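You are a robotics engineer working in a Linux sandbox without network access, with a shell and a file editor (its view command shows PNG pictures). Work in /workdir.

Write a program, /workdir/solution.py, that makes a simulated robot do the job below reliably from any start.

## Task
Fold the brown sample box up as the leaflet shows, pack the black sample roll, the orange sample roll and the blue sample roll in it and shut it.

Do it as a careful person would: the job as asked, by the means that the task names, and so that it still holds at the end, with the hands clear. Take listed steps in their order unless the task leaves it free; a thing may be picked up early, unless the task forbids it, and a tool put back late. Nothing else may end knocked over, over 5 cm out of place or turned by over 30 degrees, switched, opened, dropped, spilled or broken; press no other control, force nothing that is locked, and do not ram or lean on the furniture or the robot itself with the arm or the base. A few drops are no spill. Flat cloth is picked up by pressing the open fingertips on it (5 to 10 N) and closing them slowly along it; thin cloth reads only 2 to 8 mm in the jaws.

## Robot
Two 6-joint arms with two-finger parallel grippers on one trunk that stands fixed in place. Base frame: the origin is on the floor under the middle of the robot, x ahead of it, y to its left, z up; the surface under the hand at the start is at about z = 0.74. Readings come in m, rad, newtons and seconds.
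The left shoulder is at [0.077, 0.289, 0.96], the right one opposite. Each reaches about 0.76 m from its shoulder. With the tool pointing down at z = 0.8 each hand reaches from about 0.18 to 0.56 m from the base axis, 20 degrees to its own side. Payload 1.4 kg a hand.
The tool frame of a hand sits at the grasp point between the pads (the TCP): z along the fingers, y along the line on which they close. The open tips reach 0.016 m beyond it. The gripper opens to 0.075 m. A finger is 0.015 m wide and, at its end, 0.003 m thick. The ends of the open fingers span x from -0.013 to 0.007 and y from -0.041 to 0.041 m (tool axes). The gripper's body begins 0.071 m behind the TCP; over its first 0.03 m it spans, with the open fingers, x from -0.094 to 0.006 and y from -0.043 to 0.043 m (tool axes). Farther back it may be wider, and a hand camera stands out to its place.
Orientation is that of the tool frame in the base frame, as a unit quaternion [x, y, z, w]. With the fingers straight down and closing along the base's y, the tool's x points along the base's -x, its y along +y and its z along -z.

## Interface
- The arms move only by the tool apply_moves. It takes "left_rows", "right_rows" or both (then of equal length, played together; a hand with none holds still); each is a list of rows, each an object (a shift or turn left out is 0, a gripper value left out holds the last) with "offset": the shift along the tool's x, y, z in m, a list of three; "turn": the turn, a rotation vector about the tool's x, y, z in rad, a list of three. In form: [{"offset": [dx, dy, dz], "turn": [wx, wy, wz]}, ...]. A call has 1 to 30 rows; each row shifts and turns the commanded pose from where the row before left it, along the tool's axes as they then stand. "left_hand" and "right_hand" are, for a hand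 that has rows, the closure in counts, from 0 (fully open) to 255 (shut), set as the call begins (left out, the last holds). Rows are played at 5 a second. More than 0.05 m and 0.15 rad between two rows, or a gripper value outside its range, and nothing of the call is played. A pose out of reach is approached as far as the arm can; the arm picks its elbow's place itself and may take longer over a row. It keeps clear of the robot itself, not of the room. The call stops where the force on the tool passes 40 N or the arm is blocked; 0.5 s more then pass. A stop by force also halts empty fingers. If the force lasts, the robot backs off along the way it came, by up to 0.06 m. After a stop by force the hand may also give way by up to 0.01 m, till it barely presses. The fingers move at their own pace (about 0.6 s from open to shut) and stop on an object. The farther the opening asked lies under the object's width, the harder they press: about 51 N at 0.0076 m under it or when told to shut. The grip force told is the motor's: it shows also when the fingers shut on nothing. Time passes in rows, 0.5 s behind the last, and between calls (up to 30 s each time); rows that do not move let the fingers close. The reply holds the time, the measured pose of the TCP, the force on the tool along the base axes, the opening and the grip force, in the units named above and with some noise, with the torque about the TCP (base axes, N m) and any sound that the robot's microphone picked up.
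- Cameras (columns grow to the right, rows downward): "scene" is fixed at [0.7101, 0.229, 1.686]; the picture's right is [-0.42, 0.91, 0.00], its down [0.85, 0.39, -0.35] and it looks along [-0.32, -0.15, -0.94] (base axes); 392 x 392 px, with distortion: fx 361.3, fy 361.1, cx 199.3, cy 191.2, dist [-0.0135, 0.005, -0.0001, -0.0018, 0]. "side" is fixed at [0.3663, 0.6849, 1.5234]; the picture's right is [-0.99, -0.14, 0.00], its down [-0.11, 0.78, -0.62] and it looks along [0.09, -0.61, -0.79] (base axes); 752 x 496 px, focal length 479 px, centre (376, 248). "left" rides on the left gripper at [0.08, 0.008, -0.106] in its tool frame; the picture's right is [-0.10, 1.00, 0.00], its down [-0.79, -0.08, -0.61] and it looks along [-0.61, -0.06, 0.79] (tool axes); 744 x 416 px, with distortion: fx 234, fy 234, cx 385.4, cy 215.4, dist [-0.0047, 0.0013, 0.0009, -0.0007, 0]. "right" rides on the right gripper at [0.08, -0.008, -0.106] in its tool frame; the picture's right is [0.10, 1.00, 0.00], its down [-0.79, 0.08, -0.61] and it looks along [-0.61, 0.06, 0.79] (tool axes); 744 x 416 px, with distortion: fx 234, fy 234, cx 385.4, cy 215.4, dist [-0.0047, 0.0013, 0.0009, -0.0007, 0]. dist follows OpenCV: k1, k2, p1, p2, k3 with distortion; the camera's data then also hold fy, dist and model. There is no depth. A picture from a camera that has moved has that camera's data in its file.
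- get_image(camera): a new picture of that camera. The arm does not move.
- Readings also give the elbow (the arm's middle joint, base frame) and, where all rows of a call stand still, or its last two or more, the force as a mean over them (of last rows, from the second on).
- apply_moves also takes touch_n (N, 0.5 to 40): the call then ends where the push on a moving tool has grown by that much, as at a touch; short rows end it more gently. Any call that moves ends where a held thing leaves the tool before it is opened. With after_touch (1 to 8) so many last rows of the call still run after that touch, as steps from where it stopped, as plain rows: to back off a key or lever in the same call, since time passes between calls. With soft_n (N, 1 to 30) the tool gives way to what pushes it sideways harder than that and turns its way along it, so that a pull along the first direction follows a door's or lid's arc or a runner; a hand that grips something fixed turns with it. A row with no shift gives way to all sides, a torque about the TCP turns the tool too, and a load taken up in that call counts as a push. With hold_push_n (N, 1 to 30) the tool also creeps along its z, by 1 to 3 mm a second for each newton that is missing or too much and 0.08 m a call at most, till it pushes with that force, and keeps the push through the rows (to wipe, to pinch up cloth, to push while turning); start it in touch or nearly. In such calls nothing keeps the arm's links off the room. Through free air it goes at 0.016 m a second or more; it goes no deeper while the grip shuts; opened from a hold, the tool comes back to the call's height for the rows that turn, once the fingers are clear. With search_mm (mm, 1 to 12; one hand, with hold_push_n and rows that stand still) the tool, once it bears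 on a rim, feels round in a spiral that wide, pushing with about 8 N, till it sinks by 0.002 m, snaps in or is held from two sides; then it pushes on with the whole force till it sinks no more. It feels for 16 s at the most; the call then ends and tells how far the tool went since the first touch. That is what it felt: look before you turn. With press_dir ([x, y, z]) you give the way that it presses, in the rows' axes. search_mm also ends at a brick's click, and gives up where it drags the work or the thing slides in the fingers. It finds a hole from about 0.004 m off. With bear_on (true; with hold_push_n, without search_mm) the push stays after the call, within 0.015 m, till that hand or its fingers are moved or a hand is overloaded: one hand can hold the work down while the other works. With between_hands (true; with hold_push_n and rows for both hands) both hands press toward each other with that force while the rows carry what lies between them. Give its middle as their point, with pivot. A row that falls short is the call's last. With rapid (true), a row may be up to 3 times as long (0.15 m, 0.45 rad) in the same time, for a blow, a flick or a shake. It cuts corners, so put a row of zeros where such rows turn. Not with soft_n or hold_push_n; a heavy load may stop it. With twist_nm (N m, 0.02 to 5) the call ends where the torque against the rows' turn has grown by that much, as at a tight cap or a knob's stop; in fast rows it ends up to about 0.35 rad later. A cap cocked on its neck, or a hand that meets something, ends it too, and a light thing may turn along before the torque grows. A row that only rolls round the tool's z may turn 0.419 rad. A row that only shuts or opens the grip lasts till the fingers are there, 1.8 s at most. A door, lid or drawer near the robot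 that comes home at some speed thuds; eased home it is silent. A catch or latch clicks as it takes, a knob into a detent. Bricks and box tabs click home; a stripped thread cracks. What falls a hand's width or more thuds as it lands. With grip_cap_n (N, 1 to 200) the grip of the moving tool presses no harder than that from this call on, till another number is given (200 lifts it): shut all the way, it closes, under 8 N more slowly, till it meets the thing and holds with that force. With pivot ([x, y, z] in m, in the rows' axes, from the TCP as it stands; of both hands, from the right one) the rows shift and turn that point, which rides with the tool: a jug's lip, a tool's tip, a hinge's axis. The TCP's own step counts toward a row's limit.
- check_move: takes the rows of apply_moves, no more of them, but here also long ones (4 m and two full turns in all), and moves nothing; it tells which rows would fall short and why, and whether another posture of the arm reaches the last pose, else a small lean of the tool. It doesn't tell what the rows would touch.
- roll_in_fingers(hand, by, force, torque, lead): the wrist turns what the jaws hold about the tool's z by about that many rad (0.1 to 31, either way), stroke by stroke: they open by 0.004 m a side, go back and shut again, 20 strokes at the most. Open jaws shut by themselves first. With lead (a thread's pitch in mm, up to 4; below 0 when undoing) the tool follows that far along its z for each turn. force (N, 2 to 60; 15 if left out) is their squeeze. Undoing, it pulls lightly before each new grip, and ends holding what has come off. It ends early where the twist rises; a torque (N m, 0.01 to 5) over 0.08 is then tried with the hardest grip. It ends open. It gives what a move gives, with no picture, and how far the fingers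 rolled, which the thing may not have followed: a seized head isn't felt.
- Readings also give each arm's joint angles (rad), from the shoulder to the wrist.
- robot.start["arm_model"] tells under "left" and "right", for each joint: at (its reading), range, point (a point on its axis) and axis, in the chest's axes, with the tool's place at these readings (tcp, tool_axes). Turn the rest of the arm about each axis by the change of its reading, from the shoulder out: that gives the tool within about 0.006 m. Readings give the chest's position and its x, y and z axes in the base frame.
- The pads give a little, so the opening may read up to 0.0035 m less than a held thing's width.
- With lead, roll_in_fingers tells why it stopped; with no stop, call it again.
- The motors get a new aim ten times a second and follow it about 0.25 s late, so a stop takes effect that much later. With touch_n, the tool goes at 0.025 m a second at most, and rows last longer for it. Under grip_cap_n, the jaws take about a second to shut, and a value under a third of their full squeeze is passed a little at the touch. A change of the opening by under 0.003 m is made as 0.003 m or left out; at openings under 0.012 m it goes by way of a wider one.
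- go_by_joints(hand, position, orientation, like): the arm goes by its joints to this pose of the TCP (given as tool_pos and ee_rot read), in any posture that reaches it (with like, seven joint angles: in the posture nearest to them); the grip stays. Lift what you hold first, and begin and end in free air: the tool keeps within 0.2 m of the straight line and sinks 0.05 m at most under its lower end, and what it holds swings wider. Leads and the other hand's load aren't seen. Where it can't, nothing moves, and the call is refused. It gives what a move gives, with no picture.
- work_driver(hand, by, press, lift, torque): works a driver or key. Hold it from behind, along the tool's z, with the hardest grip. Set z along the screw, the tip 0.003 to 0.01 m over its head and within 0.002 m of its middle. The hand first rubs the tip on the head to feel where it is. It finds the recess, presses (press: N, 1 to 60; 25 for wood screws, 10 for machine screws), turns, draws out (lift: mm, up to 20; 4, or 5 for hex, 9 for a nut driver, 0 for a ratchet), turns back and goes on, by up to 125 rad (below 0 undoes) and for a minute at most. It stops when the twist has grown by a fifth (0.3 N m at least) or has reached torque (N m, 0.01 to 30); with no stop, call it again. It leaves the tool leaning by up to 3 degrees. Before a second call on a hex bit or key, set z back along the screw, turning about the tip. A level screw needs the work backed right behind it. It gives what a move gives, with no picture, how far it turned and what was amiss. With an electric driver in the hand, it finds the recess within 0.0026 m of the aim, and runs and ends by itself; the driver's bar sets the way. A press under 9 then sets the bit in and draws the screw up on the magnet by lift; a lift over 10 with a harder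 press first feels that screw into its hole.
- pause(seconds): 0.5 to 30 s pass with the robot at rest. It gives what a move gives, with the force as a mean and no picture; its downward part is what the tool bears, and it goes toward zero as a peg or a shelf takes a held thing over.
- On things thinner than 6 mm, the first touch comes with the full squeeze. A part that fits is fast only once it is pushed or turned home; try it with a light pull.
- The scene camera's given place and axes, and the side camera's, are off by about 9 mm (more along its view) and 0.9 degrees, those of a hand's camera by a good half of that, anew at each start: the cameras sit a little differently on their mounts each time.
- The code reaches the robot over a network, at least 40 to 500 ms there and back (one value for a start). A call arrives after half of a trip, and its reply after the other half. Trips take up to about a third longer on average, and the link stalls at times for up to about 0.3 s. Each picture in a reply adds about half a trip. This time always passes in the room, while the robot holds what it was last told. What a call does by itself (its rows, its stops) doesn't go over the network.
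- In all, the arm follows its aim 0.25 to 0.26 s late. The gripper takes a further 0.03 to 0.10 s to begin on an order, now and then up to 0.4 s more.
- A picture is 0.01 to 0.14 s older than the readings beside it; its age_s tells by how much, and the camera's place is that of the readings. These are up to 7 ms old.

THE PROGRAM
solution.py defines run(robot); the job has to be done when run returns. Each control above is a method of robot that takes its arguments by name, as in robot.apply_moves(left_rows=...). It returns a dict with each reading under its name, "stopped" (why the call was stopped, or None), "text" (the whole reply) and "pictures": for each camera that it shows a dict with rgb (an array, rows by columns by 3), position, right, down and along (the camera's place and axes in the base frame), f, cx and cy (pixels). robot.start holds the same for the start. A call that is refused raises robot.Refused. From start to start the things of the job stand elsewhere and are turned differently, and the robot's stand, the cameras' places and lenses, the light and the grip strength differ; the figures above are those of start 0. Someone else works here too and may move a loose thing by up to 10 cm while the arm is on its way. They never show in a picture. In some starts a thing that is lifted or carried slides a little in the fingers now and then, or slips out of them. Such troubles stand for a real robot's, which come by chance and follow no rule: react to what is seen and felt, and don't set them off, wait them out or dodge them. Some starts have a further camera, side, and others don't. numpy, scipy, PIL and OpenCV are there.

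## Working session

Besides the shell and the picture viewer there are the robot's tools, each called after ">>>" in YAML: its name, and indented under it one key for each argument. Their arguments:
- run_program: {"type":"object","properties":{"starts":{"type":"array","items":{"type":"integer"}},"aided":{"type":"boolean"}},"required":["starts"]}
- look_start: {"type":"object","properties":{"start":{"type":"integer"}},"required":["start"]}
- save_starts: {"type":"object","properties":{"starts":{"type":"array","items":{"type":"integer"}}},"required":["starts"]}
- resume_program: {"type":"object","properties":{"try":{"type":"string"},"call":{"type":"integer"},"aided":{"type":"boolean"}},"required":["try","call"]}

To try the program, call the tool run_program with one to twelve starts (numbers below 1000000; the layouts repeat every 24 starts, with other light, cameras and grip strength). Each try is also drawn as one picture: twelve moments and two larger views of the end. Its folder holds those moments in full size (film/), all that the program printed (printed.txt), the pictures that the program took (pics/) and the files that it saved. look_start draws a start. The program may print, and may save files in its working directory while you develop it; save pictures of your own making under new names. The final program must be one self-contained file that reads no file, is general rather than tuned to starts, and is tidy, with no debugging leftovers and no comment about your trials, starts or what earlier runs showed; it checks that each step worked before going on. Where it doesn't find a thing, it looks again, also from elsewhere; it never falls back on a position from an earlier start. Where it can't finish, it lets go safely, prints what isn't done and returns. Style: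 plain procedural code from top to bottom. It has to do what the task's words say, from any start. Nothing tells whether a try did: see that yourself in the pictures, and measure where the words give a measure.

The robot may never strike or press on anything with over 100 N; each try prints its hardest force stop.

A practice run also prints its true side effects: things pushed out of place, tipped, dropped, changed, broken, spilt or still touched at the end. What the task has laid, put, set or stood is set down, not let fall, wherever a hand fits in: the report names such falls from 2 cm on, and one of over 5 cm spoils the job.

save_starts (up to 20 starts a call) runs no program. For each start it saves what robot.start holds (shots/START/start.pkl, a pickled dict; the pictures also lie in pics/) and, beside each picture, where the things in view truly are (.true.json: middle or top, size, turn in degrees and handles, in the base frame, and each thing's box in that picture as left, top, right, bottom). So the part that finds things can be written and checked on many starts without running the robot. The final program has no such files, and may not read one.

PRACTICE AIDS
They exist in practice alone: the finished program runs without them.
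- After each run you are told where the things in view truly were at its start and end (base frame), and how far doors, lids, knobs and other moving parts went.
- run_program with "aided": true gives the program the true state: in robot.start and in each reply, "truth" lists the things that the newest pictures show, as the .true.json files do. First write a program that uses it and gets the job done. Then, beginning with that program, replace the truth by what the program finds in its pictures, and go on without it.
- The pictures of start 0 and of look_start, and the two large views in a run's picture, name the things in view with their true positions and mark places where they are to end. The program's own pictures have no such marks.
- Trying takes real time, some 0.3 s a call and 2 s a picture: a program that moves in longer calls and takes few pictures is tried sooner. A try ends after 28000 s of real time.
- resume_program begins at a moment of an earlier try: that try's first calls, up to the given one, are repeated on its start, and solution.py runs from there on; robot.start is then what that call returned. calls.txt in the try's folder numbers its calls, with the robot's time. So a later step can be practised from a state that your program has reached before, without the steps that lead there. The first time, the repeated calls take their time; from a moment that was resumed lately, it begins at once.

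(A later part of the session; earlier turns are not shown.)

```bash
cd /workdir; cat src/a_arm.py src/b_box.py
```

```text
"""Fold a mailer box from its flat blank, pack three rolls in it and shut it."""
from types import SimpleNamespace

import cv2
import numpy as np
from scipy import ndimage
from scipy.spatial.transform import Rotation

TABLE = 0.74
X, Y, Z = np.eye(3)
TIP = np.array([0, 0, 0.016])
SIGN = {'left': 1, 'right': -1}
OTHER = {'left': 'right', 'right': 'left'}

now = SimpleNamespace()


class Stuck(Exception):
    """A step of the job cannot be done."""


# ------------------------------------------------------------------ poses, as 4 x 4 matrices

def sin(degrees):
    return np.sin(np.radians(degrees))


def cos(degrees):
    return np.cos(np.radians(degrees))


def heading(degrees):
    return np.array([cos(degrees), sin(degrees), 0])


def pose_of(position, axes=np.eye(3)):
    pose = np.eye(4)
    pose[:3, :3], pose[:3, 3] = axes, position
    return pose


def shift(x, y=None, z=None):
    return pose_of(x if y is None else (x, y, z))


def spin(axis, degrees, about=(0, 0, 0)):
    axes = Rotation.from_rotvec(np.radians(degrees) * np.asarray(axis)).as_matrix()
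    return pose_of(about - axes @ about, axes)


def inverse(pose):
    return np.linalg.inv(pose)


def carried(pose, points):
    """Points given in a pose's frame, in the outer frame. The pose may be an array of poses."""
    points = np.asarray(points, float)
    place = pose[..., :3, 3] if points.ndim == 1 else pose[..., None, :3, 3]
    return points @ np.swapaxes(pose[..., :3, :3], -1, -2) + place


def turn_between(a, b):
    return Rotation.from_matrix(b[:3, :3] @ a[:3, :3].T).as_rotvec()


def blend(a, b, part):
    axes = Rotation.from_rotvec(turn_between(a, b) * part).as_matrix() @ a[:3, :3]
    return pose_of(a[:3, 3] + (b[:3, 3] - a[:3, 3]) * part, axes)


def lying_at(places):
    """Poses flat on the table at these places, which are x, y and yaw."""
    places = np.asarray(places, float)
    poses, yaw = np.tile(np.eye(4), (*places.shape[:-1], 1, 1)), places[..., 2]
    poses[..., 0, 0], poses[..., 0, 1], poses[..., 1, 0], poses[..., 1, 1] = cos(yaw), -sin(yaw), sin(yaw), cos(yaw)
    poses[..., :2, 3], poses[..., 2, 3] = places[..., :2], TABLE
    return poses


def place_of(pose):
    return np.stack([pose[..., 0, 3], pose[..., 1, 3], np.degrees(np.arctan2(pose[..., 1, 0], pose[..., 0, 0]))], -1)


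def distance(places, place):
    way = places - place
    return np.hypot(way[..., 0], way[..., 1]) + 0.003 * np.abs(way[..., 2])


def grid(*ranges):
    return np.stack(np.meshgrid(*ranges, indexing='ij'), -1).reshape(-1, len(ranges))


def downward(yaw, pitch=0, roll=0):
    """Fingers down, camera looking along yaw. Pitch leads the tips away from the camera, roll to the tool's +y."""
    return spin(Z, yaw) @ spin(X, roll) @ spin(Y, 180 - pitch)


def leaning(yaw, toward, lean):
    """Fingers down, then the wrist leant toward a heading."""
    return spin(heading(toward + 90), lean) @ downward(yaw)


def tip_at(point, turn, tip=TIP):
    return shift(point) @ turn @ shift(-np.asarray(tip))


# ------------------------------------------------------------------ charts of the table

CELL, MAP_SHAPE, MAP_CORNER = 0.005, (170, 280), np.array([0.05, -0.6])
CELLS = grid(*[MAP_CORNER[i] + CELL * np.arange(MAP_SHAPE[i]) for i in (0, 1)], [TABLE])


def on_map(chart, points):
    cells = np.clip((points[..., :2] - MAP_CORNER) / CELL + 0.5, 0, np.subtract(MAP_SHAPE, 1)).astype(int)
    return chart[cells[..., 0], cells[..., 1]]


def apart(points):
    """How far points are from what stands at the back of the table, which leans away from the robot."""
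    return on_map(now.apart, points - 0.36 * X * (points[..., 2:] - TABLE))


# ------------------------------------------------------------------ the arms' reach

JOINT_LOW = np.array([-2.583, -1.536, 0.035, -1.536, 0.035, -2.059])
JOINT_HIGH = np.array([3.019, 2.059, 3.054, 1.536, 3.107, 2.059])
JOINT_STIFFNESS = np.array([80, 80, 80, 10, 10, 10])
UPPER_ARM, FOREARM, FOREARM_BEND, WRIST_LINK = 0.264, np.hypot(0.245, 0.06), np.arctan2(0.06, 0.245), 0.074
WRIST = np.array([-0.044, 0, -0.1663])
HULL = np.array([(x, y, z) for x in (-0.094, 0.006) for y in (-0.043, 0.043) for z in (-0.071, -0.101)]
                + [(0.095, y, -0.094) for y in (-0.02, 0.02)] + [(-0.052, y, -0.032) for y in (-0.013, 0.013)])
HAND_BALLS = np.array([(0, 0, 0), (-0.02, 0, -0.04), (-0.07, 0, -0.085), (-0.02, 0, -0.085), (0.08, 0, -0.106),
                       (-0.044, 0, -0.13), WRIST])
BALL_SIZES = np.array([0.02, 0.04, 0.05, 0.05, 0.03, 0.05, 0.06, 0.055, 0.05, 0.06])


def arm_base(hand):
    return np.array([0.06, 0.3 * SIGN[hand], 0.96])


def posture(hand, pose):
    """Joint angles for tool poses, the length of arm to spare, and the middles of balls that cover the arm."""
    wrist = carried(pose, WRIST) - arm_base(hand)
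    swing = np.arctan2(wrist[..., 1], wrist[..., 0])
    out = np.stack([np.cos(swing), np.sin(swing), 0 * swing], -1)
    axes = pose[..., :3, :3] * [-1, 1, -1]
    along = np.einsum('...i,...ij->...j', out, axes)
    across = np.einsum('...i,...ij->...j', np.cross(Z, out), axes)
    lean = np.arctan2(along[..., 2], axes[..., 2, 2])
    far = np.hypot(wrist[..., 0], wrist[..., 1]) - 0.02 + WRIST_LINK * np.sin(lean)
    high = wrist[..., 2] + WRIST_LINK * np.cos(lean)
    span = np.hypot(far, high)
    corner = (UPPER_ARM ** 2 + span ** 2 - FOREARM ** 2) / (2 * UPPER_ARM * span)
    shoulder = np.arctan2(far, high) - np.arccos(np.clip(corner, -1, 1))
    elbow_far, elbow_high = UPPER_ARM * np.sin(shoulder), UPPER_ARM * np.cos(shoulder)
    slope = np.arctan2(elbow_high - high, far - elbow_far) + FOREARM_BEND
    sign = SIGN[hand]
    angles = np.stack([-sign * swing, shoulder, slope - shoulder + np.pi / 2, lean - slope + np.pi / 2,
                       np.pi / 2 - sign * np.arcsin(np.clip(across[..., 2], -1, 1)),
                       sign * np.arctan2(across[..., 0], across[..., 1])], -1)
    elbow = arm_base(hand) + out * (elbow_far[..., None] + 0.02) + Z * elbow_high[..., None]
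    knuckle = arm_base(hand) + out * (far[..., None] + 0.02) + Z * high[..., None]
    balls = np.concatenate([carried(pose, HAND_BALLS), np.stack([knuckle, (knuckle + elbow) / 2, elbow], -2)], -2)
    return angles, UPPER_ARM + FOREARM - span, balls


def tool_pose(hand, angles):
    swing, shoulder, elbow, lean, side, roll = np.degrees(angles)
    sign = SIGN[hand]
    return (shift(arm_base(hand)) @ spin(Z, -sign * swing) @ shift(0.02, 0, 0) @ spin(Y, shoulder)
            @ shift(0, 0, UPPER_ARM) @ spin(Y, elbow - 90) @ shift(0.245, 0, 0.06) @ spin(Y, lean - 90)
            @ shift(0, 0, -WRIST_LINK) @ spin(X, sign * (side - 90)) @ spin(Z, sign * roll) @ spin(Y, 180)
            @ shift(-WRIST))


def ease(hand, pose, balls_near=None):
    """How easily the arm stands at these poses: 1 with room all round, under 0 not at all."""
    angles, spare, balls = posture(hand, pose)
    hull, wrist, tip = [carried(pose, part) for part in (HULL, WRIST, TIP)]
    chest = np.minimum(np.maximum(hull[..., 0] - 0.195, hull[..., 2] - 0.95).min(-1),
                       np.maximum(wrist[..., 0] - 0.215, wrist[..., 2] - 0.975))
    lowest = np.minimum(hull[..., 2].min(-1), wrist[..., 2] - 0.07)
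    margins = [(np.minimum(angles - JOINT_LOW, JOINT_HIGH - angles).min(-1) - 0.05) / 0.3, (spare - 0.004) / 0.04,
               chest / 0.04, (lowest - TABLE - 0.003) / 0.02, (apart(balls[..., :7, :]) - BALL_SIZES[:7]).min(-1) / 0.02,
               np.where(tip[..., 2] < TABLE, (on_map(now.inside, tip) - 0.012) / 0.02, 1)]
    if balls_near is not None:
        margins.append(gap_between(balls, balls_near) / 0.03)
    return np.minimum(np.min(margins, 0), 1)


def gap_between(balls, others):
    """Least gap between an arm's balls and others, which are rows of x, y, z and size."""
    between = np.linalg.norm(balls[..., None, :] - others[..., None, :, :3], axis=-1)
    return (between - BALL_SIZES[:, None] - others[..., None, :, 3]).min((-1, -2))


def arm_balls(hand, poses):
    balls = posture(hand, poses)[2]
    return np.concatenate([balls, 0 * balls[..., :1] + BALL_SIZES[:, None]], -1)


def clearance(tools, width, points):
    """Least gap between the gripper, at each of these poses, and the points."""
    x, y, z = np.moveaxis(carried(inverse(tools), points), -1, 0)
    y, up = np.abs(y) - width / 2, TIP[2] - z
    back = 0.0025 + np.maximum(0.18 * up, 0.43 * up - 0.0075)
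    finger = np.max([x - 0.007, (-0.005 - up - x) * 0.7, -0.052 - x, -y, y - back, -up, up - 0.09], 0)
    body = np.max([x - 0.008, -0.094 - x, y + width / 2 - 0.045, 0.083 - up], 0)
    camera = np.max([x - 0.1, -x, y + width / 2 - 0.025, 0.1 - up, up - 0.15], 0)
    return np.min([finger, body, camera], 0).min(-1)


def give(hand, pose, point=TIP):
    """Each joint's turn for each newton with which a point of the tool pushes."""
    angles = posture(hand, pose)[0]
    here = carried(tool_pose(hand, angles), point)
    levers = np.array([carried(tool_pose(hand, angles + nudge), point) - here for nudge in np.eye(6) * 1e-6]) / 1e-6
    return levers / JOINT_STIFFNESS[:, None]


def loaded(hand, pose, force, point=TIP):
    """The command under which the soft arm, standing at pose, pushes with this force."""
    return tool_pose(hand, posture(hand, pose)[0] + give(hand, pose, point) @ force)


# ------------------------------------------------------------------ moving

def reading(hand):
    axes = Rotation.from_quat(now.reply[hand + '_ee_rot']).as_matrix()
    return pose_of(now.reply[hand + '_tool_pos'], axes)


def opening(hand):
    return now.reply[hand + '_opening']


def rows_to(start, goal, step, turn_step):
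    turn = start[:3, :3].T @ turn_between(start, goal)
    way = goal[:3, 3] - start[:3, 3]
    count = int(np.ceil(max(np.linalg.norm(way) / step, np.linalg.norm(turn) / turn_step, 1e-6)))
    return [{'offset': (way @ blend(start, goal, i / count)[:3, :3] / count).tolist(),
             'turn': (turn / count).tolist()} for i in range(count)]


def within_reach(hand, pose):
    angles, spare, _ = posture(hand, pose)
    return min(np.minimum(angles - JOINT_LOW, JOINT_HIGH - angles).min() - 0.02, 10 * spare - 0.01)


def relax(hand):
    """Make the pose at which the tool stands its command. Beside the other arm that has to wait."""
    now.command[hand] = reading(hand)
    try:
        now.reply = now.robot.go_by_joints(hand=hand, position=list(now.reply[hand + '_tool_pos']),
                                           orientation=list(now.reply[hand + '_ee_rot']),
                                           like=list(now.reply[hand + '_joint angles']))
        now.astray.discard(hand)
    except now.robot.Refused:
        now.astray.add(hand)


def play(hand, rows, **options):
    """Play rows. False if they led out of reach; Stuck if the robot stopped them."""
    now.reply = now.robot.apply_moves(**{hand + '_rows': rows}, **options)
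    now.clicked |= 'click' in now.reply['text']
    if now.reply['stopped']:
        now.command, now.astray = {each: reading(each) for each in SIGN}, set()
        raise Stuck(now.reply['stopped'])
    if 'out of reach' in now.reply['text']:
        relax(hand)
        return False
    return True


def move(hand, *poses, step=0.03, turn_step=0.14, **options):
    """Lead the command through these poses, as far as they are within reach."""
    rows, least = [], min(within_reach(hand, now.command[hand]) - 0.01, 0)
    for pose in poses:
        if within_reach(hand, pose) < least:
            break
        rows += rows_to(now.command[hand], pose, step, turn_step)
        now.command[hand] = pose
    for first in range(0, len(rows), 30):
        if not play(hand, rows[first:first + 30], **options):
            break


def jaws(hand, width, squeeze=200):
    return {hand + '_hand': int(np.clip(round(255 * (1 - width / 0.075)), 0, 255)), 'grip_cap_n': squeeze}


def set_jaws(hand, width, squeeze=200, rows=2):
    play(hand, [{'offset': [0, 0, 0]}] * rows, **jaws(hand, width, squeeze))


def wait(seconds):
    now.reply = now.robot.pause(seconds=seconds)


def trailed(hand, pose, most):
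    """The command that should bring the tool to pose if it goes on trailing as now, under a load of most newtons."""
    lag = posture(hand, now.command[hand])[0] - posture(hand, reading(hand))[0]
    force = np.linalg.lstsq(give(hand, pose) * JOINT_STIFFNESS[:, None], lag * JOINT_STIFFNESS, rcond=None)[0]
    return tool_pose(hand, posture(hand, pose)[0] + lag * most / max(np.linalg.norm(force), most))


def correct(hand, pose, most=12, times=2):
    for _ in range(times):
        read = reading(hand)
        if np.linalg.norm(pose[:3, 3] - read[:3, 3]) > 0.0012 or np.linalg.norm(turn_between(read, pose)) > 0.015:
            move(hand, trailed(hand, pose, most), step=0.015)


def settle(hand, pose, most=12):
    move(hand, pose, step=0.018)
    correct(hand, pose, most)


# ------------------------------------------------------------------ the blank
# Its frame lies under the middle of the floor, u (x) to the right side wall and v (y) to the lid.

CARD = 0.003


def mirrored(outline):
    return [(-u, v) for u, v in outline[::-1]]


def both_halves(outline):
    return outline + mirrored(outline)


SIDE = [(.0815, -.0832), (.1198, -.0832), (.1198, .0832), (.0815, .0832)]
FRONT_EAR = [(.085, -.0832), (.085, -.1325), (.1085, -.1325), (.118, -.114), (.118, -.0832)]
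BACK_EAR = [(.118, .0832), (.118, .109), (.1085, .1285), (.085, .1285), (.085, .0832)]
WING = [(.077, .1295), (.085, .132), (.093, .138), (.1015, .1505), (.107, .164), (.107, .2697), (.077, .280)]
TAB = [(.029, -.169), (.029, -.172), (.061, -.172), (.061, -.169)]

# panel: the panel it hangs on, a point of its crease, the axis it folds up about, its convex pieces
PANELS = {
    'floor': (None, None, None, [both_halves([(.0815, -.0866), (.0815, .0866)])]),
    'right side': ('floor', (.0815, 0), -Y, [SIDE]),
    'left side': ('floor', (-.0815, 0), Y, [mirrored(SIDE)]),
    'right front ear': ('right side', (.1, -.0832), -X, [FRONT_EAR]),
    'left front ear': ('left side', (-.1, -.0832), -X, [mirrored(FRONT_EAR)]),
    'right back ear': ('right side', (.1, .0832), X, [BACK_EAR]),
    'left back ear': ('left side', (-.1, .0832), X, [mirrored(BACK_EAR)]),
    'front wall': ('floor', (0, -.0866), -X, [both_halves([(.083, -.1247), (.083, -.0866)])]),
    'wall top': ('front wall', (0, -.1247), -X, [both_halves([(.080, -.1315), (.080, -.1247)])]),
    'inner wall': ('wall top', (0, -.1315), -X, [both_halves([(.076, -.169), (.079, -.1315)]), TAB, mirrored(TAB)]),
    'back wall': ('floor', (0, .0866), X, [both_halves([(.0815, .0866), (.0815, .1244)])]),
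    'lid': ('back wall', (0, .1244), X, [both_halves([(.077, .1244), (.077, .2875)])]),
    'lid flap': ('lid', (0, .2875), X, [both_halves([(.072, .2875), (.061, .3175)])]),
    'right lid wing': ('lid', (.077, .2), -Y, [WING]),
    'left lid wing': ('lid', (-.077, .2), Y, [mirrored(WING)]),
}


def frame(panel, folds):
    """Where the folds (degrees by panel) take a panel from its place in the flat blank."""
    parent, crease, axis, _ = PANELS[panel]
    if parent is None:
        return np.eye(4)
    return frame(parent, folds) @ spin(axis, folds.get(panel, 0), np.array([*crease, CARD / 2]))


NAMES = list(PANELS)
CREASES = np.array([(*(PANELS[panel][1] or (0, 0)), CARD / 2) for panel in NAMES])
AXES = np.array([0 * X, *[PANELS[panel][2] for panel in NAMES[1:]]])


def hangs_on(panel, other):
    return panel is not None and (panel == other or hangs_on(PANELS[panel][0], other))


CARRIES = np.array([[hangs_on(panel, other) for other in NAMES] for panel in NAMES])


def frames(folds):
    """The frames of all panels."""
    poses = np.tile(np.eye(4), (len(NAMES), 1, 1))
    poses[:, :3, :3] = Rotation.from_rotvec(AXES * np.radians([[folds.get(panel, 0)] for panel in NAMES])).as_matrix()
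    poses[:, :3, 3] = CREASES - np.einsum('kij,kj->ki', poses[:, :3, :3], CREASES)
    for i, panel in enumerate(NAMES[1:], 1):
        poses[i] = poses[NAMES.index(PANELS[panel][0])] @ poses[i]
    return poses


def draw_blank():
    """The flat blank as a picture of panel numbers, two pixels to the millimetre."""
    plan = np.full((1400, 1400), 255, np.uint8)
    for i, panel in enumerate(NAMES):
        for outline in PANELS[panel][3]:
            cv2.fillConvexPoly(plan, np.int32(np.round(np.array(outline) * 2000 + 700)), i)
    return plan


PLAN = draw_blank()


def panel_at(points):
    cells = np.clip(points[..., :2] * 2000 + 700.5, 0, 1399).astype(int)
    return PLAN[cells[..., 1], cells[..., 0]]


def trace_rims():
    """Points along all panels' rims: their place, the direction out of the panel, and the panel's number."""
    points, outward, numbers = [], [], []
    for i, panel in enumerate(NAMES):
        for outline in map(np.array, PANELS[panel][3]):
            for a, b in zip(outline, np.roll(outline, -1, 0)):
                count = int(np.linalg.norm(b - a) / 0.005)
                out = np.cross([*(b - a), 0], Z) / np.linalg.norm(b - a)
                points += [(*(a + (b - a) * (k + 0.5) / count), CARD / 2) for k in range(count)]
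                outward += [out * np.sign(out[:2] @ (a - outline.mean(0)))] * count
                numbers += [i] * count
    return np.array(points), np.array(outward), np.array(numbers)


RIM, RIM_OUT, RIM_PANEL = trace_rims()
RIM_ALONG = np.cross(RIM_OUT, Z)
FLUTED = (panel_at(RIM + 0.001 * RIM_OUT) == 255) & (np.abs(RIM_OUT[:, 0]) > 0.7)
FACE = np.array([(u, v, CARD / 2) for u in np.arange(-0.114, 0.12, 0.012) for v in np.arange(-0.165, 0.32, 0.012)])
FACE = FACE[panel_at(FACE) < 255]


def on_panels(poses, numbers, points):
    return np.einsum('nij,nj->ni', poses[numbers, :3, :3], points) + poses[numbers, :3, 3]


def corners(folds, panels=NAMES):
    return np.vstack([carried(frame(panel, folds), [(u, v, CARD / 2) for outline in PANELS[panel][3] for u, v in outline])
                      for panel in panels])


def surface(folds, panels=NAMES):
    """Points on the rims and all over the faces of these panels."""
    points, numbers = np.vstack([RIM, FACE]), np.r_[RIM_PANEL, panel_at(FACE)]
    chosen = np.isin(numbers, [NAMES.index(panel) for panel in panels])
    return on_panels(frames(folds), numbers[chosen], points[chosen])
```

```bash
cd /workdir; cat src/c_see.py
```

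```text
# ------------------------------------------------------------------ pictures

MAT_TINT = np.array([-0.23, 0.16])
FINGER = np.array([(.006, 0, .016), (-.005, 0, .016), (.006, .0025, .016), (-.005, .0025, .016), (.007, .008, -.014),
                   (.008, .026, -.056), (.008, 0, -.056), (-.052, 0, -.032), (-.052, .012, -.032), (-.052, .026, -.056),
                   (-.052, 0, -.056)])
GRIPPER_BODY = np.array([(x, y, z) for x in (-.094, .008) for y in (-.045, .045) for z in (-.067, -.16)])


def ramp(values, zero, one):
    return np.clip((values - zero) / (one - zero), 0, 1)


def view_of(camera, shot=None):
    """A picture with its camera. Tint and light are told against the green mat's, as the camera first showed it."""
    shot = shot or now.robot.get_image(camera=camera)['pictures'][camera]
    colour = np.log(cv2.GaussianBlur(shot['rgb'].astype(np.float32), (0, 0), 0.8) + 2)
    tint, light = -np.diff(colour, axis=2), colour.mean(2)
    if camera not in now.cast:
        green = (tint[..., 0] < -0.1) & (tint[..., 1] > 0)
        now.cast[camera] = np.float32(np.median(tint[green], 0) - MAT_TINT), np.median(light[green])
    tint, light = tint - now.cast[camera][0], light - now.cast[camera][1]
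    red, yellow = tint[..., 0], tint[..., 1]
    card = ramp(red, 0.03, 0.11) * ramp(yellow, 0.13, 0.2) * ramp(red, 0.48, 0.38) * ramp(light, -2.2, -1.6)
    mat = ramp(red, -0.05, -0.12) * ramp(yellow, 0, 0.07) * ramp(light, -2.2, -1.6)
    grey = np.log(np.exp(light) + 0.15)
    grain = np.sqrt(cv2.cornerMinEigenVal(grey, 5).clip(0))
    return SimpleNamespace(
        pose=pose_of(shot['position'], np.c_[shot['right'], shot['down'], shot['along']]),
        focus=np.array([shot['f'], shot.get('fy', shot['f'])]), middle=np.array([shot['cx'], shot['cy']]),
        bend=np.array(shot.get('dist', np.zeros(5))), tint=tint, light=light, grey=grey, card=card, mat=mat,
        other=np.maximum(mat, (1 - card) * ramp(light, -0.5, -0.2)), clear=np.ones_like(light),
        grain=cv2.GaussianBlur(grain, (0, 0), 1))


def project(view, points):
    local = (points - view.pose[:3, 3]) @ view.pose[:3, :3]
    flat = local[..., :2] / np.maximum(local[..., 2:], 1e-3)
    square = np.minimum((flat ** 2).sum(-1, keepdims=True), 4)
    skew = view.bend[[3, 2]]
    flat = flat * (1 + view.bend[0] * square + view.bend[1] * square ** 2 + 2 * flat @ skew[:, None]) + square * skew
    return flat * view.focus + view.middle


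def sample(image, pixels):
    """The image's values at these pixels; 0 outside it."""
    rows = np.float32(np.clip(pixels, -9, 9999).reshape(-1, 2))
    rows = np.resize(rows, (len(rows) // 1000 + 1, 1000, 2))
    values = cv2.remap(image, rows, None, cv2.INTER_LINEAR).reshape(-1, *image.shape[2:])
    return values[:pixels.size // 2].reshape(pixels.shape[:-1] + image.shape[2:])


def blot(view, image, points, grow=0):
    """Set the image to 0 where a convex body is, given by its corners."""
    points = points[(points - view.pose[:3, 3]) @ view.pose[:3, 2] > 0.01]
    if len(points):
        outline = cv2.convexHull(np.int32(np.clip(project(view, points), -9999, 9999)))
        cv2.fillConvexPoly(image, outline, 0)
        cv2.polylines(image, [outline], True, 0, 2 * grow + 1)


def gripper_parts(pose, width):
    return [carried(pose, part) for part in (GRIPPER_BODY, FINGER + Y * width / 2, (FINGER + Y * width / 2) * [1, -1, 1])]


def holds_roll(hand):
    return 0.042 < opening(hand) < 0.056 and now.reply[hand + '_grasp_force'] > 5


def hide_arms(view, camera):
    """Mark where the picture shows the robot itself."""
    ball = Rotation.create_group('O').apply([0.95, 0.45, 0.2])
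    for hand in SIGN:
        for part in gripper_parts(reading(hand), opening(hand)):
            blot(view, view.clear, part, 3 if hand == camera else 8)
        if holds_roll(hand):
            blot(view, view.clear, carried(reading(hand), 0.7 * TIP) + 0.033 * ball)
        if hand != camera:
            wrist, knuckle, _, elbow = posture(hand, reading(hand))[2][-4:]
            for link in ((wrist, knuckle), (knuckle, elbow), (elbow, arm_base(hand))):
                blot(view, view.clear, np.vstack([end + 0.055 * ball for end in link]))


def find_tips(hand, view):
    """How far the fingers lie, along the tool's axes, from where the camera's given place puts them."""
    marks = [((.006, .00255 + .181 * up, .016 - up), (0, .181, -1), Y) for up in np.arange(.002, .026, .0015)]
    marks += [((x, 0, .0159), X, -Y) for x in np.arange(-.0035, .0045, .001)]
    marks += [((-.0045 - up, 0, .016 - up), X + Z, -Y) for up in np.arange(.002, .014, .0015)]
    marks += [((.006, y, .016), Y, X + Z) for y in (.001, .0013, .0016)]
    points, along, out = np.array(marks).transpose(1, 0, 2)
    points, along, out = [np.vstack([each, each * [1, -1, 1]]) for each in (points + Y * opening(hand) / 2, along, out)]
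    tool = reading(hand)
    across = normals(view, *[carried(tool, points + 0.001 * way) for way in (0, along, out)])
    bright = np.exp(view.light) * (1 + np.linalg.norm(view.tint, axis=2))
    shifts = grid(*[np.arange(-0.015, 0.0151, 0.0012)] * 3)[:, None]
    pixels = project(view, carried(tool, points[::2] + shifts))
    contrast = np.log((sample(bright, pixels + 2 * across[::2]) + 0.05) / (sample(bright, pixels - 2 * across[::2]) + 0.05))
    tips = shifts[np.clip(contrast, -0.5, 0.5).mean(1).argmax(), 0]
    for reach in (4, 2.5, 2):
        pixels, steps = project(view, carried(tool, points + tips)), np.arange(-reach - 1, reach + 1.01, 0.25)
        line = sample(bright, pixels[:, None] + steps[:, None] * across[:, None])
        rise = line[:, 8:] - line[:, :-8]
        rise = np.maximum(rise - 0.6 * np.maximum(rise.max(1, keepdims=True), 0), 0) + 1e-9
        slopes = np.array([((project(view, carried(tool, points + tips + 1e-4 * way)) - pixels) * across).sum(1) / 1e-4
                           for way in np.eye(3)]).T
        tips = tips + robust_step(slopes, rise @ steps[4:-4] / rise.sum(1), 1, [0.4] * 4, np.ones(3), np.zeros(3))[0]
    return tips


def normals(view, points, along, out):
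    """Unit vectors in the picture that cross edges, which run from points to along, toward out."""
    pixels = project(view, points)
    across = (project(view, along) - pixels)[:, ::-1] * [1, -1]
    across *= np.sign(((project(view, out) - pixels) * across).sum(1, keepdims=True))
    return across / (np.linalg.norm(across, axis=1, keepdims=True) + 1e-9)


def robust_step(slopes, gaps, weights, scales, doubts, so_far):
    """Least squares that gives up on gaps much wider than the scales. The step, and the doubts that remain."""
    step = 0 * so_far
    for scale in scales:
        heeded = weights / (1 + ((gaps - slopes @ step) / scale) ** 2)
        spread = np.linalg.inv(slopes.T * heeded @ slopes + np.diag(doubts ** -2.0))
        step = spread @ (slopes.T @ (heeded * gaps) - so_far / doubts ** 2)
    return step, np.sqrt(np.diag(spread))


# ------------------------------------------------------------------ seeing the box

OUTLINE, FLUTES, STEP = range(3)


def edges_in(view, poses):
    """The edges that the camera should see of panels at these poses: outlines, fluted cuts, and steps from card to card."""
    into = inverse(poses)
    eyes = carried(into, view.pose[:3, 3])
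    to_eye = eyes[RIM_PANEL] - RIM
    cut_shown = (to_eye * RIM_OUT).sum(1) > 0
    face = Z * (np.sign(to_eye[:, 2]) * np.where(cut_shown, -CARD / 2, CARD / 2))[:, None]
    middle, edge, along, beside = [on_panels(poses, RIM_PANEL, RIM + way) for way in
                                   (0, face, face + 0.005 * RIM_ALONG, 1.8 * face + 0.0012 * RIM_OUT)]
    rays = carried(into, beside) - eyes[:, None]
    part = (CARD / 2 - eyes[:, None, 2]) / (rays[..., 2] + 1e-12)
    met = (part > 0) & (panel_at(eyes[:, None] + part[..., None] * rays) == np.arange(len(NAMES))[:, None])
    behind = (np.where(met, part, np.inf).min(0) - 1) * np.linalg.norm(to_eye, axis=1)
    across, pixels = normals(view, edge, along, beside), project(view, edge)
    lengths = np.linalg.norm(project(view, along) - pixels, axis=1)
    shown = (behind > 0.003) & (sample(view.clear, pixels) > 0.9) & (lengths > 0.4)
    fluted = FLUTED & cut_shown & (((pixels - project(view, middle)) * across).sum(1) > 0.9) & (lengths > 3)
    kinds, chosen = np.nonzero([shown & np.isinf(behind), shown & fluted, shown & ~fluted & (behind > 0.008) & (behind < 1)])
    points = np.where(kinds[:, None] == FLUTES, middle[chosen], edge[chosen])
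    pixels, across, lengths = project(view, points), across[chosen], lengths[chosen]
    between = pixels[:, None] - pixels
    aside, ahead = (between * across).sum(-1), np.abs((between * across[:, ::-1] * [1, -1]).sum(-1))
    crowd = (ramp(np.abs(aside), 4, 2) * ramp(ahead / lengths, 1, 0) * (kinds[:, None] == kinds)).sum(1)
    return SimpleNamespace(points=points, pixels=pixels, across=across, numbers=RIM_PANEL[chosen], kinds=kinds,
                           weights=np.minimum(lengths / 4, 1) / crowd * np.where(kinds == STEP, 0.6, 1))


def evidence(view, edges, steps):
    """At these steps across each edge: how much the picture bears it out, how sharply, and how much it says no."""
    def at(image, offset):
        return sample(image, edges.pixels[:, None] + (steps + offset)[:, None] * edges.across[:, None])

    inside, outside, grain = at(view.card, -2), at(view.card, 2), at(view.grain, 0)
    flutes = ramp(grain - np.minimum(at(view.grain, 8), at(view.grain, -8)), 0.004, 0.012) * np.maximum(inside, outside)
    change = np.abs(at(view.grey, 1) - at(view.grey, -1))
    step = ramp(change, 0.03, 0.1) * inside * outside
    like = np.choose(edges.kinds[:, None], [inside * at(view.other, 2), flutes, step]) * at(view.clear, 2)
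    sharp = np.choose(edges.kinds[:, None], [np.linalg.norm(at(view.tint, 0.8) - at(view.tint, -0.8), axis=-1), grain, change])
    known = np.maximum(at(view.card, 0), at(view.other, 0))
    unlike = np.choose(edges.kinds[:, None], [np.maximum(outside, at(view.other, -2)), known - flutes, 0.5 * (known - step)])
    return like, sharp, unlike.clip(0)


def fit_box(view, box, folds, doubts, reaches):
    """Draw the box's pose and folds to the edges in the picture, looking for them ever more closely."""
    spread = np.r_[[0.01] * 3, [0.05] * 3, np.radians([doubts[panel] for panel in NAMES[1:]])]
    folds, so_far, left = dict(folds), np.zeros(len(spread)), spread
    for reach in reaches:
        poses = box @ frames(folds)
        edges = edges_in(view, poses)
        steps = np.arange(-reach, reach + 0.1, 1 if reach > 6 else 0.5)
        like, sharp, _ = evidence(view, edges, steps)
        worth = np.where(like > 0.4, sharp * (1 - 0.4 * np.abs(steps) / reach), 0)
        found = (worth.max(1) > 0) & ((edges.kinds != STEP) | (reach < 5))
        if found.sum() < 12:
            break
        points, across = edges.points[found], edges.across[found]
        pull = np.stack([((project(view, points + 1e-5 * way) - edges.pixels[found]) * across).sum(1) / 1e-5
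                         for way in np.eye(3)], 1)
        creases, axes = on_panels(poses, slice(None), CREASES), np.einsum('kij,kj->ki', poses[:, :3, :3], AXES)
        turns = np.einsum('nki,ni->nk', np.cross(axes, points[:, None] - creases), pull) * CARRIES[edges.numbers[found]]
        slopes = np.c_[pull, np.cross(points - box[:3, 3], pull), turns[:, 1:]]
        weights = edges.weights[found] / (0.5 * reach + 0.5) ** 2
        step, left = robust_step(slopes, steps[worth[found].argmax(1)], weights, reach / np.array([1, 2, 4, 4]), spread, so_far)
        so_far += step
        box = pose_of(box[:3, 3] + step[:3], Rotation.from_rotvec(step[3:6]).as_matrix() @ box[:3, :3])
        folds.update({panel: folds[panel] + np.degrees(turn) for panel, turn in zip(NAMES[1:], step[6:])})
    return box, folds, dict(zip(NAMES[1:], np.degrees(left[6:])))


def agreement(view, poses):
    """How many points of panels at these poses the picture bears out, and how many it speaks against."""
    edges = edges_in(view, poses)
    like, _, unlike = evidence(view, edges, np.array([-0.7, 0.7]))
    faces = project(view, on_panels(poses, panel_at(FACE), FACE))
    return edges.weights @ like.max(1), 0.7 * edges.weights @ unlike.min(1) + sample(view.mat, faces) @ sample(view.clear, faces)


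def search_fold(view, box, folds, panel, doubt):
    """The angle of one crease that the picture bears out best, anywhere in its range."""
    angles = np.r_[folds[panel], np.arange(-35 if 'ear' in panel else -4, 125 if 'ear' in panel else 104, 2)]
    worth = [np.subtract(*agreement(view, box @ frames({**folds, panel: angle}))) for angle in angles]
    return angles[np.argmax(worth - np.minimum(((angles - folds[panel]) / doubt) ** 2 / 2, 6))]


def see_box(view, box, folds, doubts):
    """The box's pose and folds in a picture, the doubts that remain, and how well they agree with it (0 to 1)."""
    box, folds, _ = fit_box(view, box, folds, {panel: min(doubts[panel], 6) for panel in doubts}, (40, 25, 14, 8, 5))
    searched = {panel: search_fold(view, box, folds, panel, doubts[panel]) for panel in doubts if doubts[panel] > 7}
    choices = [folds, {**folds, **searched}][:1 + any(abs(searched[panel] - folds[panel]) > 1 for panel in searched)]
    sights = []
    for choice in choices:
        pose, choice, left = fit_box(view, box, choice, doubts, (6, 4, 2.5, 2))
        fitting, against = agreement(view, pose @ frames(choice))
        sights.append((pose, choice, left, fitting / (fitting + against + 10)))
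    return max(sights, key=lambda sight: sight[-1])


def likely_places(view, places):
    """The few of these places at which the box would cover most card in the picture, and little else."""
    poses, numbers = frames(now.folds), panel_at(FACE[::5])
    points, facing = on_panels(poses, numbers, FACE[::5]), poses[numbers, :3, 2]
    cover = (view.card - view.other) * view.clear
    worth = []
    for boxes in np.array_split(lying_at(places), len(places) // 2000 + 1):
        rays = points - carried(inverse(boxes), view.pose[:3, 3])[:, None]
        areas = np.abs((rays * facing).sum(-1)) / np.linalg.norm(rays, axis=-1) ** 3
        worth.extend((sample(cover, project(view, carried(boxes, points))) * areas).sum(1))
    worth, best = np.array(worth), []
    for _ in range(3):
        best.append(places[worth.argmax()])
        worth[distance(places, best[-1]) < 0.06] = -np.inf
    return best


def find_boxes(view, places):
    """Sights of the box, as see_box tells them, from the likeliest of these places."""
    firm = {panel: min(doubt, 6) for panel, doubt in now.doubts.items()}
    sights = [see_box(view, lying_at(place), now.folds, firm) for place in likely_places(view, places)]
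    return [see_box(view, max(sights, key=lambda sight: sight[-1])[0], now.folds, now.doubts), *sights]


def find_box(view, places):
    return find_boxes(view, places)[0]


# ------------------------------------------------------------------ seeing the rolls

ROLLS = ('black', 'orange', 'blue')
ROLL_RADIUS, ROLL_HEIGHT = 0.026, 0.025
CIRCLE = np.array([heading(angle) for angle in range(0, 360, 15)])


def colour_of(view, roll):
    red, yellow = view.tint[..., 0], view.tint[..., 1]
    black = ramp(view.light, -0.3, -0.5) * ramp(np.hypot(red, yellow), 0.2, 0.12)
    return {'black': black, 'orange': ramp(red, 0.32, 0.42), 'blue': ramp(yellow, -0.15, -0.27) * ramp(red, 0, -0.08)}[roll] * view.clear


def find_roll(view, roll, spots):
    """Which of these spots the roll stands on, and how much it looks like that (0 to 1)."""
    def around(image, radius):
        return sample(image, project(view, spots[:, None] + radius * CIRCLE[::2] + ROLL_HEIGHT * Z))

    colour = colour_of(view, roll)
    alone = np.sort(around(view.clear - colour, 0.036), 1)[:, -7:].mean(1)
    core = around(ramp(view.tint[..., 0], 0.03, 0.1), 0.008).mean(1)
    worth = around(colour, 0.019).mean(1) * alone * (0.3 + 0.7 * core)
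    return spots[worth.argmax()], worth.max()


def fit_roll(view, roll, spot):
    """The roll's foot, in height too, from its outline in a close picture."""
    colour = colour_of(view, roll)
    for reach, gap in ((0.016, 4), (0.005, 1.5)):
        rims = np.vstack([ROLL_RADIUS * CIRCLE, ROLL_RADIUS * CIRCLE + ROLL_HEIGHT * Z])
        rims = rims[cv2.convexHull(np.float32(project(view, spot + rims)), returnPoints=False)[:, 0]]
        across = normals(view, spot + rims, spot + rims + 0.01 * np.cross(Z, rims), spot + 1.1 * (rims - 0.0125 * Z) + 0.0125 * Z)
        spots = spot + grid(*[np.linspace(-reach, reach, 13)] * 3)
        pixels = project(view, spots[:, None] + rims)
        worth = sum(sample(colour, pixels - each * across) - sample(colour, pixels + each * across) for each in (gap, gap / 3))
        spot = spots[worth.sum(1).argmax()]
    return spot
```

```bash
cd /workdir; cat src/d_look.py
```

```text
# ------------------------------------------------------------------ going through free air

def travel(hand, goal, height=0.83):
    """Up, over by the joints, by the way that leaves most room, and down."""
    start = now.command[hand]
    others = arm_balls(OTHER[hand], reading(OTHER[hand]))
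    card = carried(now.box, surface(now.folds)[::2])

    def raised(pose, to):
        poses = np.array([shift(Z * rise) @ pose for rise in np.linspace(0, max(to - pose[2, 3], 0), 8)])
        return poses[max(np.cumprod(ease(hand, poses) > min(0.1, ease(hand, pose) - 0.01)).sum() - 1, 0)]

    def by_joints(a, b):
        a, b = posture(hand, a)[0], posture(hand, b)[0]
        return [tool_pose(hand, each) for each in np.linspace(a, b, int(np.abs(b - a).max() / 0.12) + 2)]

    def worth(way):
        way = np.array([start, *way, goal])
        gaps = clearance(np.concatenate([way, [blend(a, b, 0.5) for a, b in zip(way, way[1:])]]), opening(hand), card)
        lowest = carried(way[1:-1], TIP)[:, 2].min()
        return (min(ease(hand, way[1:-1], others).min(), 0.4, (lowest - height + 0.06) / 0.05)
                - 10 * (0.03 - gaps).clip(0).sum() - 0.003 * len(way))

    ways = []
    for rise in (0, 0.05, 0.11, 0.17):
        first, last = raised(start, height + rise), raised(goal, height + rise)
        ways.append(by_joints(first, last))
        for aside in (0.15, 0.3, 0.42):
            hub = posture(hand, shift(0.34, aside * SIGN[hand], max(0.92, height + rise)) @ downward(0))[0]
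            hub[5] = (posture(hand, first)[0][5] + posture(hand, last)[0][5]) / 2
            ways.append(by_joints(first, tool_pose(hand, hub)) + by_joints(tool_pose(hand, hub), last))
    move(hand, *max(ways, key=worth), goal, step=0.045)
    if hand in now.astray or np.linalg.norm(reading(hand)[:3, 3] - goal[:3, 3]) > 0.025:
        relax(hand)
        move(hand, goal)
    if np.linalg.norm(reading(hand)[:3, 3] - goal[:3, 3]) > 0.03:
        raise Stuck(f'the {hand} hand did not get where it was sent')


def park(hand):
    aside = shift(0.28, 0.38 * SIGN[hand], 0.95) @ downward(0)
    if not np.allclose(now.command[hand], aside):
        travel(hand, aside, 0.88)


# ------------------------------------------------------------------ keeping track of the box

ANYWHERE = grid(np.arange(0.25, 0.7, 0.015), np.arange(-0.25, 0.45, 0.015), np.arange(-180, 180, 6))
NEAR_BY = grid(np.arange(-0.12, 0.121, 0.01), np.arange(-0.12, 0.121, 0.01), np.arange(-30, 31, 5))
CAMERAS = ('scene', 'left', 'right')


def tilt(slant, about):
    """The turn by a slant about a point. A hand's slant is how much more it leans by the readings than in truth."""
    return spin(slant, np.degrees(1), about)


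def picture(camera, shot=None):
    """A view, with the camera put where it is known to be and the robot itself marked."""
    view = view_of(camera, shot)
    if camera == 'scene':
        view.pose = now.scene_fix @ view.pose
        hide_arms(view, camera)
    else:
        view.pose = shift(-reading(camera)[:3, :3] @ now.tips[camera]) @ view.pose
        hide_arms(view, camera)
        view.pose = tilt(-now.slant[camera], carried(reading(camera), TIP)) @ view.pose
    return view


def expect(doubt, folds):
    """Note what a move should have made of these folds, and by how many degrees that may be wrong."""
    now.folds.update(folds)
    now.doubts.update(dict.fromkeys(folds, doubt))


def look(hand, afresh=False):
    """Bring the box's pose and folds up to date by this hand's camera. False if the picture does not show them."""
    now.view, tip, lies_flat = picture(hand), carried(reading(hand), TIP), now.box[2, 2] > 0.99

    def trust(sight):
        jump = carried(sight[0] @ inverse(now.seen[hand]), tip) - tip
        too_far = np.linalg.norm(jump) > (0.05 if afresh else 0.025)
        return sight[-1] - too_far - lies_flat * 12 * max(abs(jump[2]) - 0.012, 0)

    sights = [see_box(now.view, now.seen[hand], now.folds, now.doubts)]
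    if afresh and trust(sights[0]) < 0.7:
        sights += find_boxes(now.view, place_of(now.box) + NEAR_BY / 2)
    seen, folds, doubts, _ = best = max(sights, key=trust)
    if trust(best) < 0.5:
        return False
    if lies_flat:
        slant = np.clip(now.slant[hand] + np.cross(Z, seen[:3, 2]), -0.14, 0.14)
        level, now.slant[hand] = tilt(now.slant[hand] - slant, tip), slant
        seen, now.view.pose = level @ seen, level @ now.view.pose
        now.box = lying_at(place_of(seen))
    now.seen[hand], now.folds = seen, folds
    now.doubts = {panel: min(now.doubts[panel], max(doubts[panel], 2)) for panel in doubts}
    return True


def see_again(hand):
    if not look(hand, afresh=True):
        raise Stuck('the box is not where it should be')


def best_match(view, box, *choices):
    """Of these sets of folds, take on the one that the picture bears out best. Gives its number."""
    sights = [see_box(view, box, {**now.folds, **folds}, {**now.doubts, **dict.fromkeys(folds, 3)}) for folds in choices]
    best = int(np.argmax([sight[-1] for sight in sights]))
    expect(8, {panel: sights[best][1][panel] for panel in choices[best]})
    return best


def survey():
    """With both hands aside, find the box: near its last place, or else anywhere, by any camera."""
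    for hand in SIGN:
        park(hand)
    for camera, places in [('scene', place_of(now.box) + NEAR_BY), *[(camera, ANYWHERE) for camera in CAMERAS]]:
        box, folds, _, agrees = find_box(picture(camera), places)
        if agrees > 0.55:
            now.box = lying_at(place_of(box))
            now.folds.update({panel: folds[panel] for panel in folds if now.doubts[panel] > 7})
            return
    raise Stuck('no camera shows the box')


def depth_in(region):
    return CELL * (ndimage.distance_transform_edt(region) - ndimage.distance_transform_edt(~region))


def align(views):
    """Set the cameras right: the box lies at the mean of the places that they give it. Gives the views that show it."""
    sights = [(view, find_box(view, place_of(now.box) + NEAR_BY / 3)) for view in views]
    sights = [(view, sight[0]) for view, sight in sights if sight[-1] > 0.6]
    if not sights:
        raise Stuck('no camera shows the box clearly')
    places = [place_of(tilt(np.cross(seen[:3, 2], Z) * (view.pose[2, 3] < 1.3), view.pose[:3, 3]) @ seen)
              for view, seen in sights]
    now.scene_fix = shift(*(np.mean(places, 0) - place_of(now.box))[:2], 0)
    now.box = now.scene_fix @ now.box
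    for view, seen in sights:
        view.pose = now.box @ inverse(seen) @ view.pose
    return [view for view, _ in sights]


def chart_table(views):
    """Chart how far each spot lies inside the table's edge, and from whatever stands on it but the box and the rolls."""
    bare = np.any([sample(view.mat * view.clear, project(view, CELLS)).reshape(MAP_SHAPE) > 0.5 for view in views], 0)
    patches = ndimage.label(ndimage.binary_opening(bare, iterations=2))[0]
    if not patches.any():
        raise Stuck('no camera shows the table')
    bare = patches == np.bincount(patches[patches > 0]).argmax()
    table = np.zeros(MAP_SHAPE, np.uint8)
    cv2.fillConvexPoly(table, cv2.convexHull(cv2.findNonZero(np.uint8(bare))), 1)
    now.inside = depth_in(table > 0)
    blank = (panel_at(carried(inverse(now.box), CELLS)) < 255).reshape(MAP_SHAPE)
    hidden = np.roll(np.maximum.accumulate(table), 20, 0) * (np.arange(MAP_SHAPE[0])[:, None] >= 20) * ~bare * ~blank > 0
    standing = ndimage.binary_opening(hidden, iterations=8)
    now.apart = depth_in(~ndimage.binary_dilation(standing, np.ones((3, 3)), 3, hidden))


# ------------------------------------------------------------------ where to work

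PLACE_RANGES = np.arange(0.315, 0.53, 0.0125), np.arange(-0.045, 0.29, 0.025), np.arange(-40, 56, 5)
PLACES = grid(*PLACE_RANGES)


def room(boxes):
    """How well the box lies at these poses: firmly on the table, and clear of other things."""
    card = carried(boxes, np.vstack([corners(now.folds), surface(now.folds)[:len(RIM):8]]))
    margins = [(apart(card).min(-1) - 0.005) / 0.02, (on_map(now.inside, carried(boxes, 0.06 * Y)) - 0.025) / 0.03]
    margins += [(np.linalg.norm(card - spot, axis=-1).min(-1) - ROLL_RADIUS - 0.01) / 0.02 for spot in now.rolls.values()]
    return np.min(margins, 0)


def rate(hand, boxes, ways, near=None):
    """For each box pose and each way (a row of tool poses in the box's frame), the ease of its hardest pose."""
    return ease(hand, boxes[..., None, None, :, :] @ ways, near).min(-1)


def rank(ways):
    """The first ways are preferred; a repeated attempt shuffles that."""
    return np.linspace(0, 0.12, len(ways)) + 0.1 * min(now.attempt, 1) * np.sin(now.attempt * np.arange(len(ways)) ** 2 + 1)


def best_way(hand, ways, near=None):
    suits = np.minimum(rate(hand, now.box, ways, near), 0.6) - rank(ways)
    return int(suits.argmax()), suits.max()


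def choose(hand, ways, near=None):
    index, suits = best_way(hand, ways, near)
    if suits < -0.4:
        raise Stuck(f'the box lies where the {hand} hand cannot work on it')
    return ways[index]


def other_arm(hand):
    return arm_balls(OTHER[hand], reading(OTHER[hand]))


def meets(boxes, hand, ways, beside=None):
    """How well box poses meet a need: a hand, its ways (best first), and maybe the other hand's pose meanwhile."""
    near = None if beside is None else arm_balls(OTHER[hand], boxes[..., None, None, :, :] @ beside)
    return (rate(hand, boxes, ways, near) - np.linspace(0, 0.12, len(ways))).max(-1)


def rate_places(*needs):
    """How well each of PLACES, and those around it, meet all the needs."""
    worth = np.minimum(room(lying_at(PLACES)), 0.6)
    for need in needs:
        worth[worth > 0] = np.minimum(worth[worth > 0], meets(lying_at(PLACES[worth > 0]), *need))
    around = ndimage.grey_erosion(worth.reshape([len(each) for each in PLACE_RANGES]),
                                  footprint=ndimage.generate_binary_structure(3, 1))
    return np.where(worth > 0, (worth + around.ravel().clip(0)) / 2, worth)


def detour(places):
    """What it costs to bring the box to these places, and from there back to the middle between the arms."""
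    return 0.5 * distance(places, place_of(now.box)) + 0.3 * distance(places, (0.41, 0.07, 5))


def better_place(*needs):
    """A place that meets the needs, or None if the box may stay where it is."""
    here = min(room(now.box), *[meets(now.box, *need) for need in needs])
    if here < 0.25:
        worth = rate_places(*needs)
        if here < min(0.6 * worth.max(), worth.max()):
            return PLACES[(worth - detour(PLACES)).argmax()]
    return None


# ------------------------------------------------------------------ moving about the box

def command_for(hand, tool, box=None):
    """The pose to ask for, so that the fingers stand at this pose in the box as the hand's own camera saw it."""
    pose = (now.seen[hand] if box is None else box) @ tool
    return tilt(now.slant[hand], carried(pose, TIP)) @ pose


def pushing(hand, tool, force):
    return loaded(hand, command_for(hand, tool), now.seen[hand][:3, :3] @ force)


def in_box(hand):
    return inverse(now.seen[hand]) @ tilt(-now.slant[hand], carried(reading(hand), TIP)) @ reading(hand)


def tip_in_box(hand):
    return carried(in_box(hand), TIP)


def approach(hand, tool, width, height=0.83):
    if abs(opening(hand) - width) > 0.002:
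        set_jaws(hand, width, rows=1)
    now.seen[hand] = now.box
    travel(hand, command_for(hand, tool), height)
    see_again(hand)


def withdraw(hand, rise=0.06):
    move(hand, reading(hand), shift(Z * rise) @ reading(hand))


def overlook(hand, panels, yaws=(0, 30, -30)):
    """Look at these panels from above, with no trust in the angles that they were believed to have."""
    spot = 0.6 * corners(now.folds, panels).mean(0)
    height = max(corners(now.folds)[:, 2].max() + 0.035, 0.125) - spot[2]
    ways = np.array([[tip_at(spot, downward(yaw, pitch)) @ shift(-height / cos(pitch) * Z)]
                     for pitch in (0, 15, 30) for yaw in yaws])
    if now.hold is None:
        park(OTHER[hand])
    expect(12, {panel: now.folds[panel] for panel in panels if panel in now.folds})
    approach(hand, choose(hand, ways, other_arm(hand))[0], 0.075)


def stand(hand, panels, low, high=180):
    """Whether these folds all lie between two angles; if not, they get a second look from elsewhere."""
    slack = 2 * max(now.attempt - 1, 0)
    for yaws in ((0, 30, -30), (-60, 60, -40, 40)):
        overlook(hand, panels, yaws)
        if all(low - slack <= now.folds[panel] <= high + slack for panel in panels):
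            return True
    return False
```

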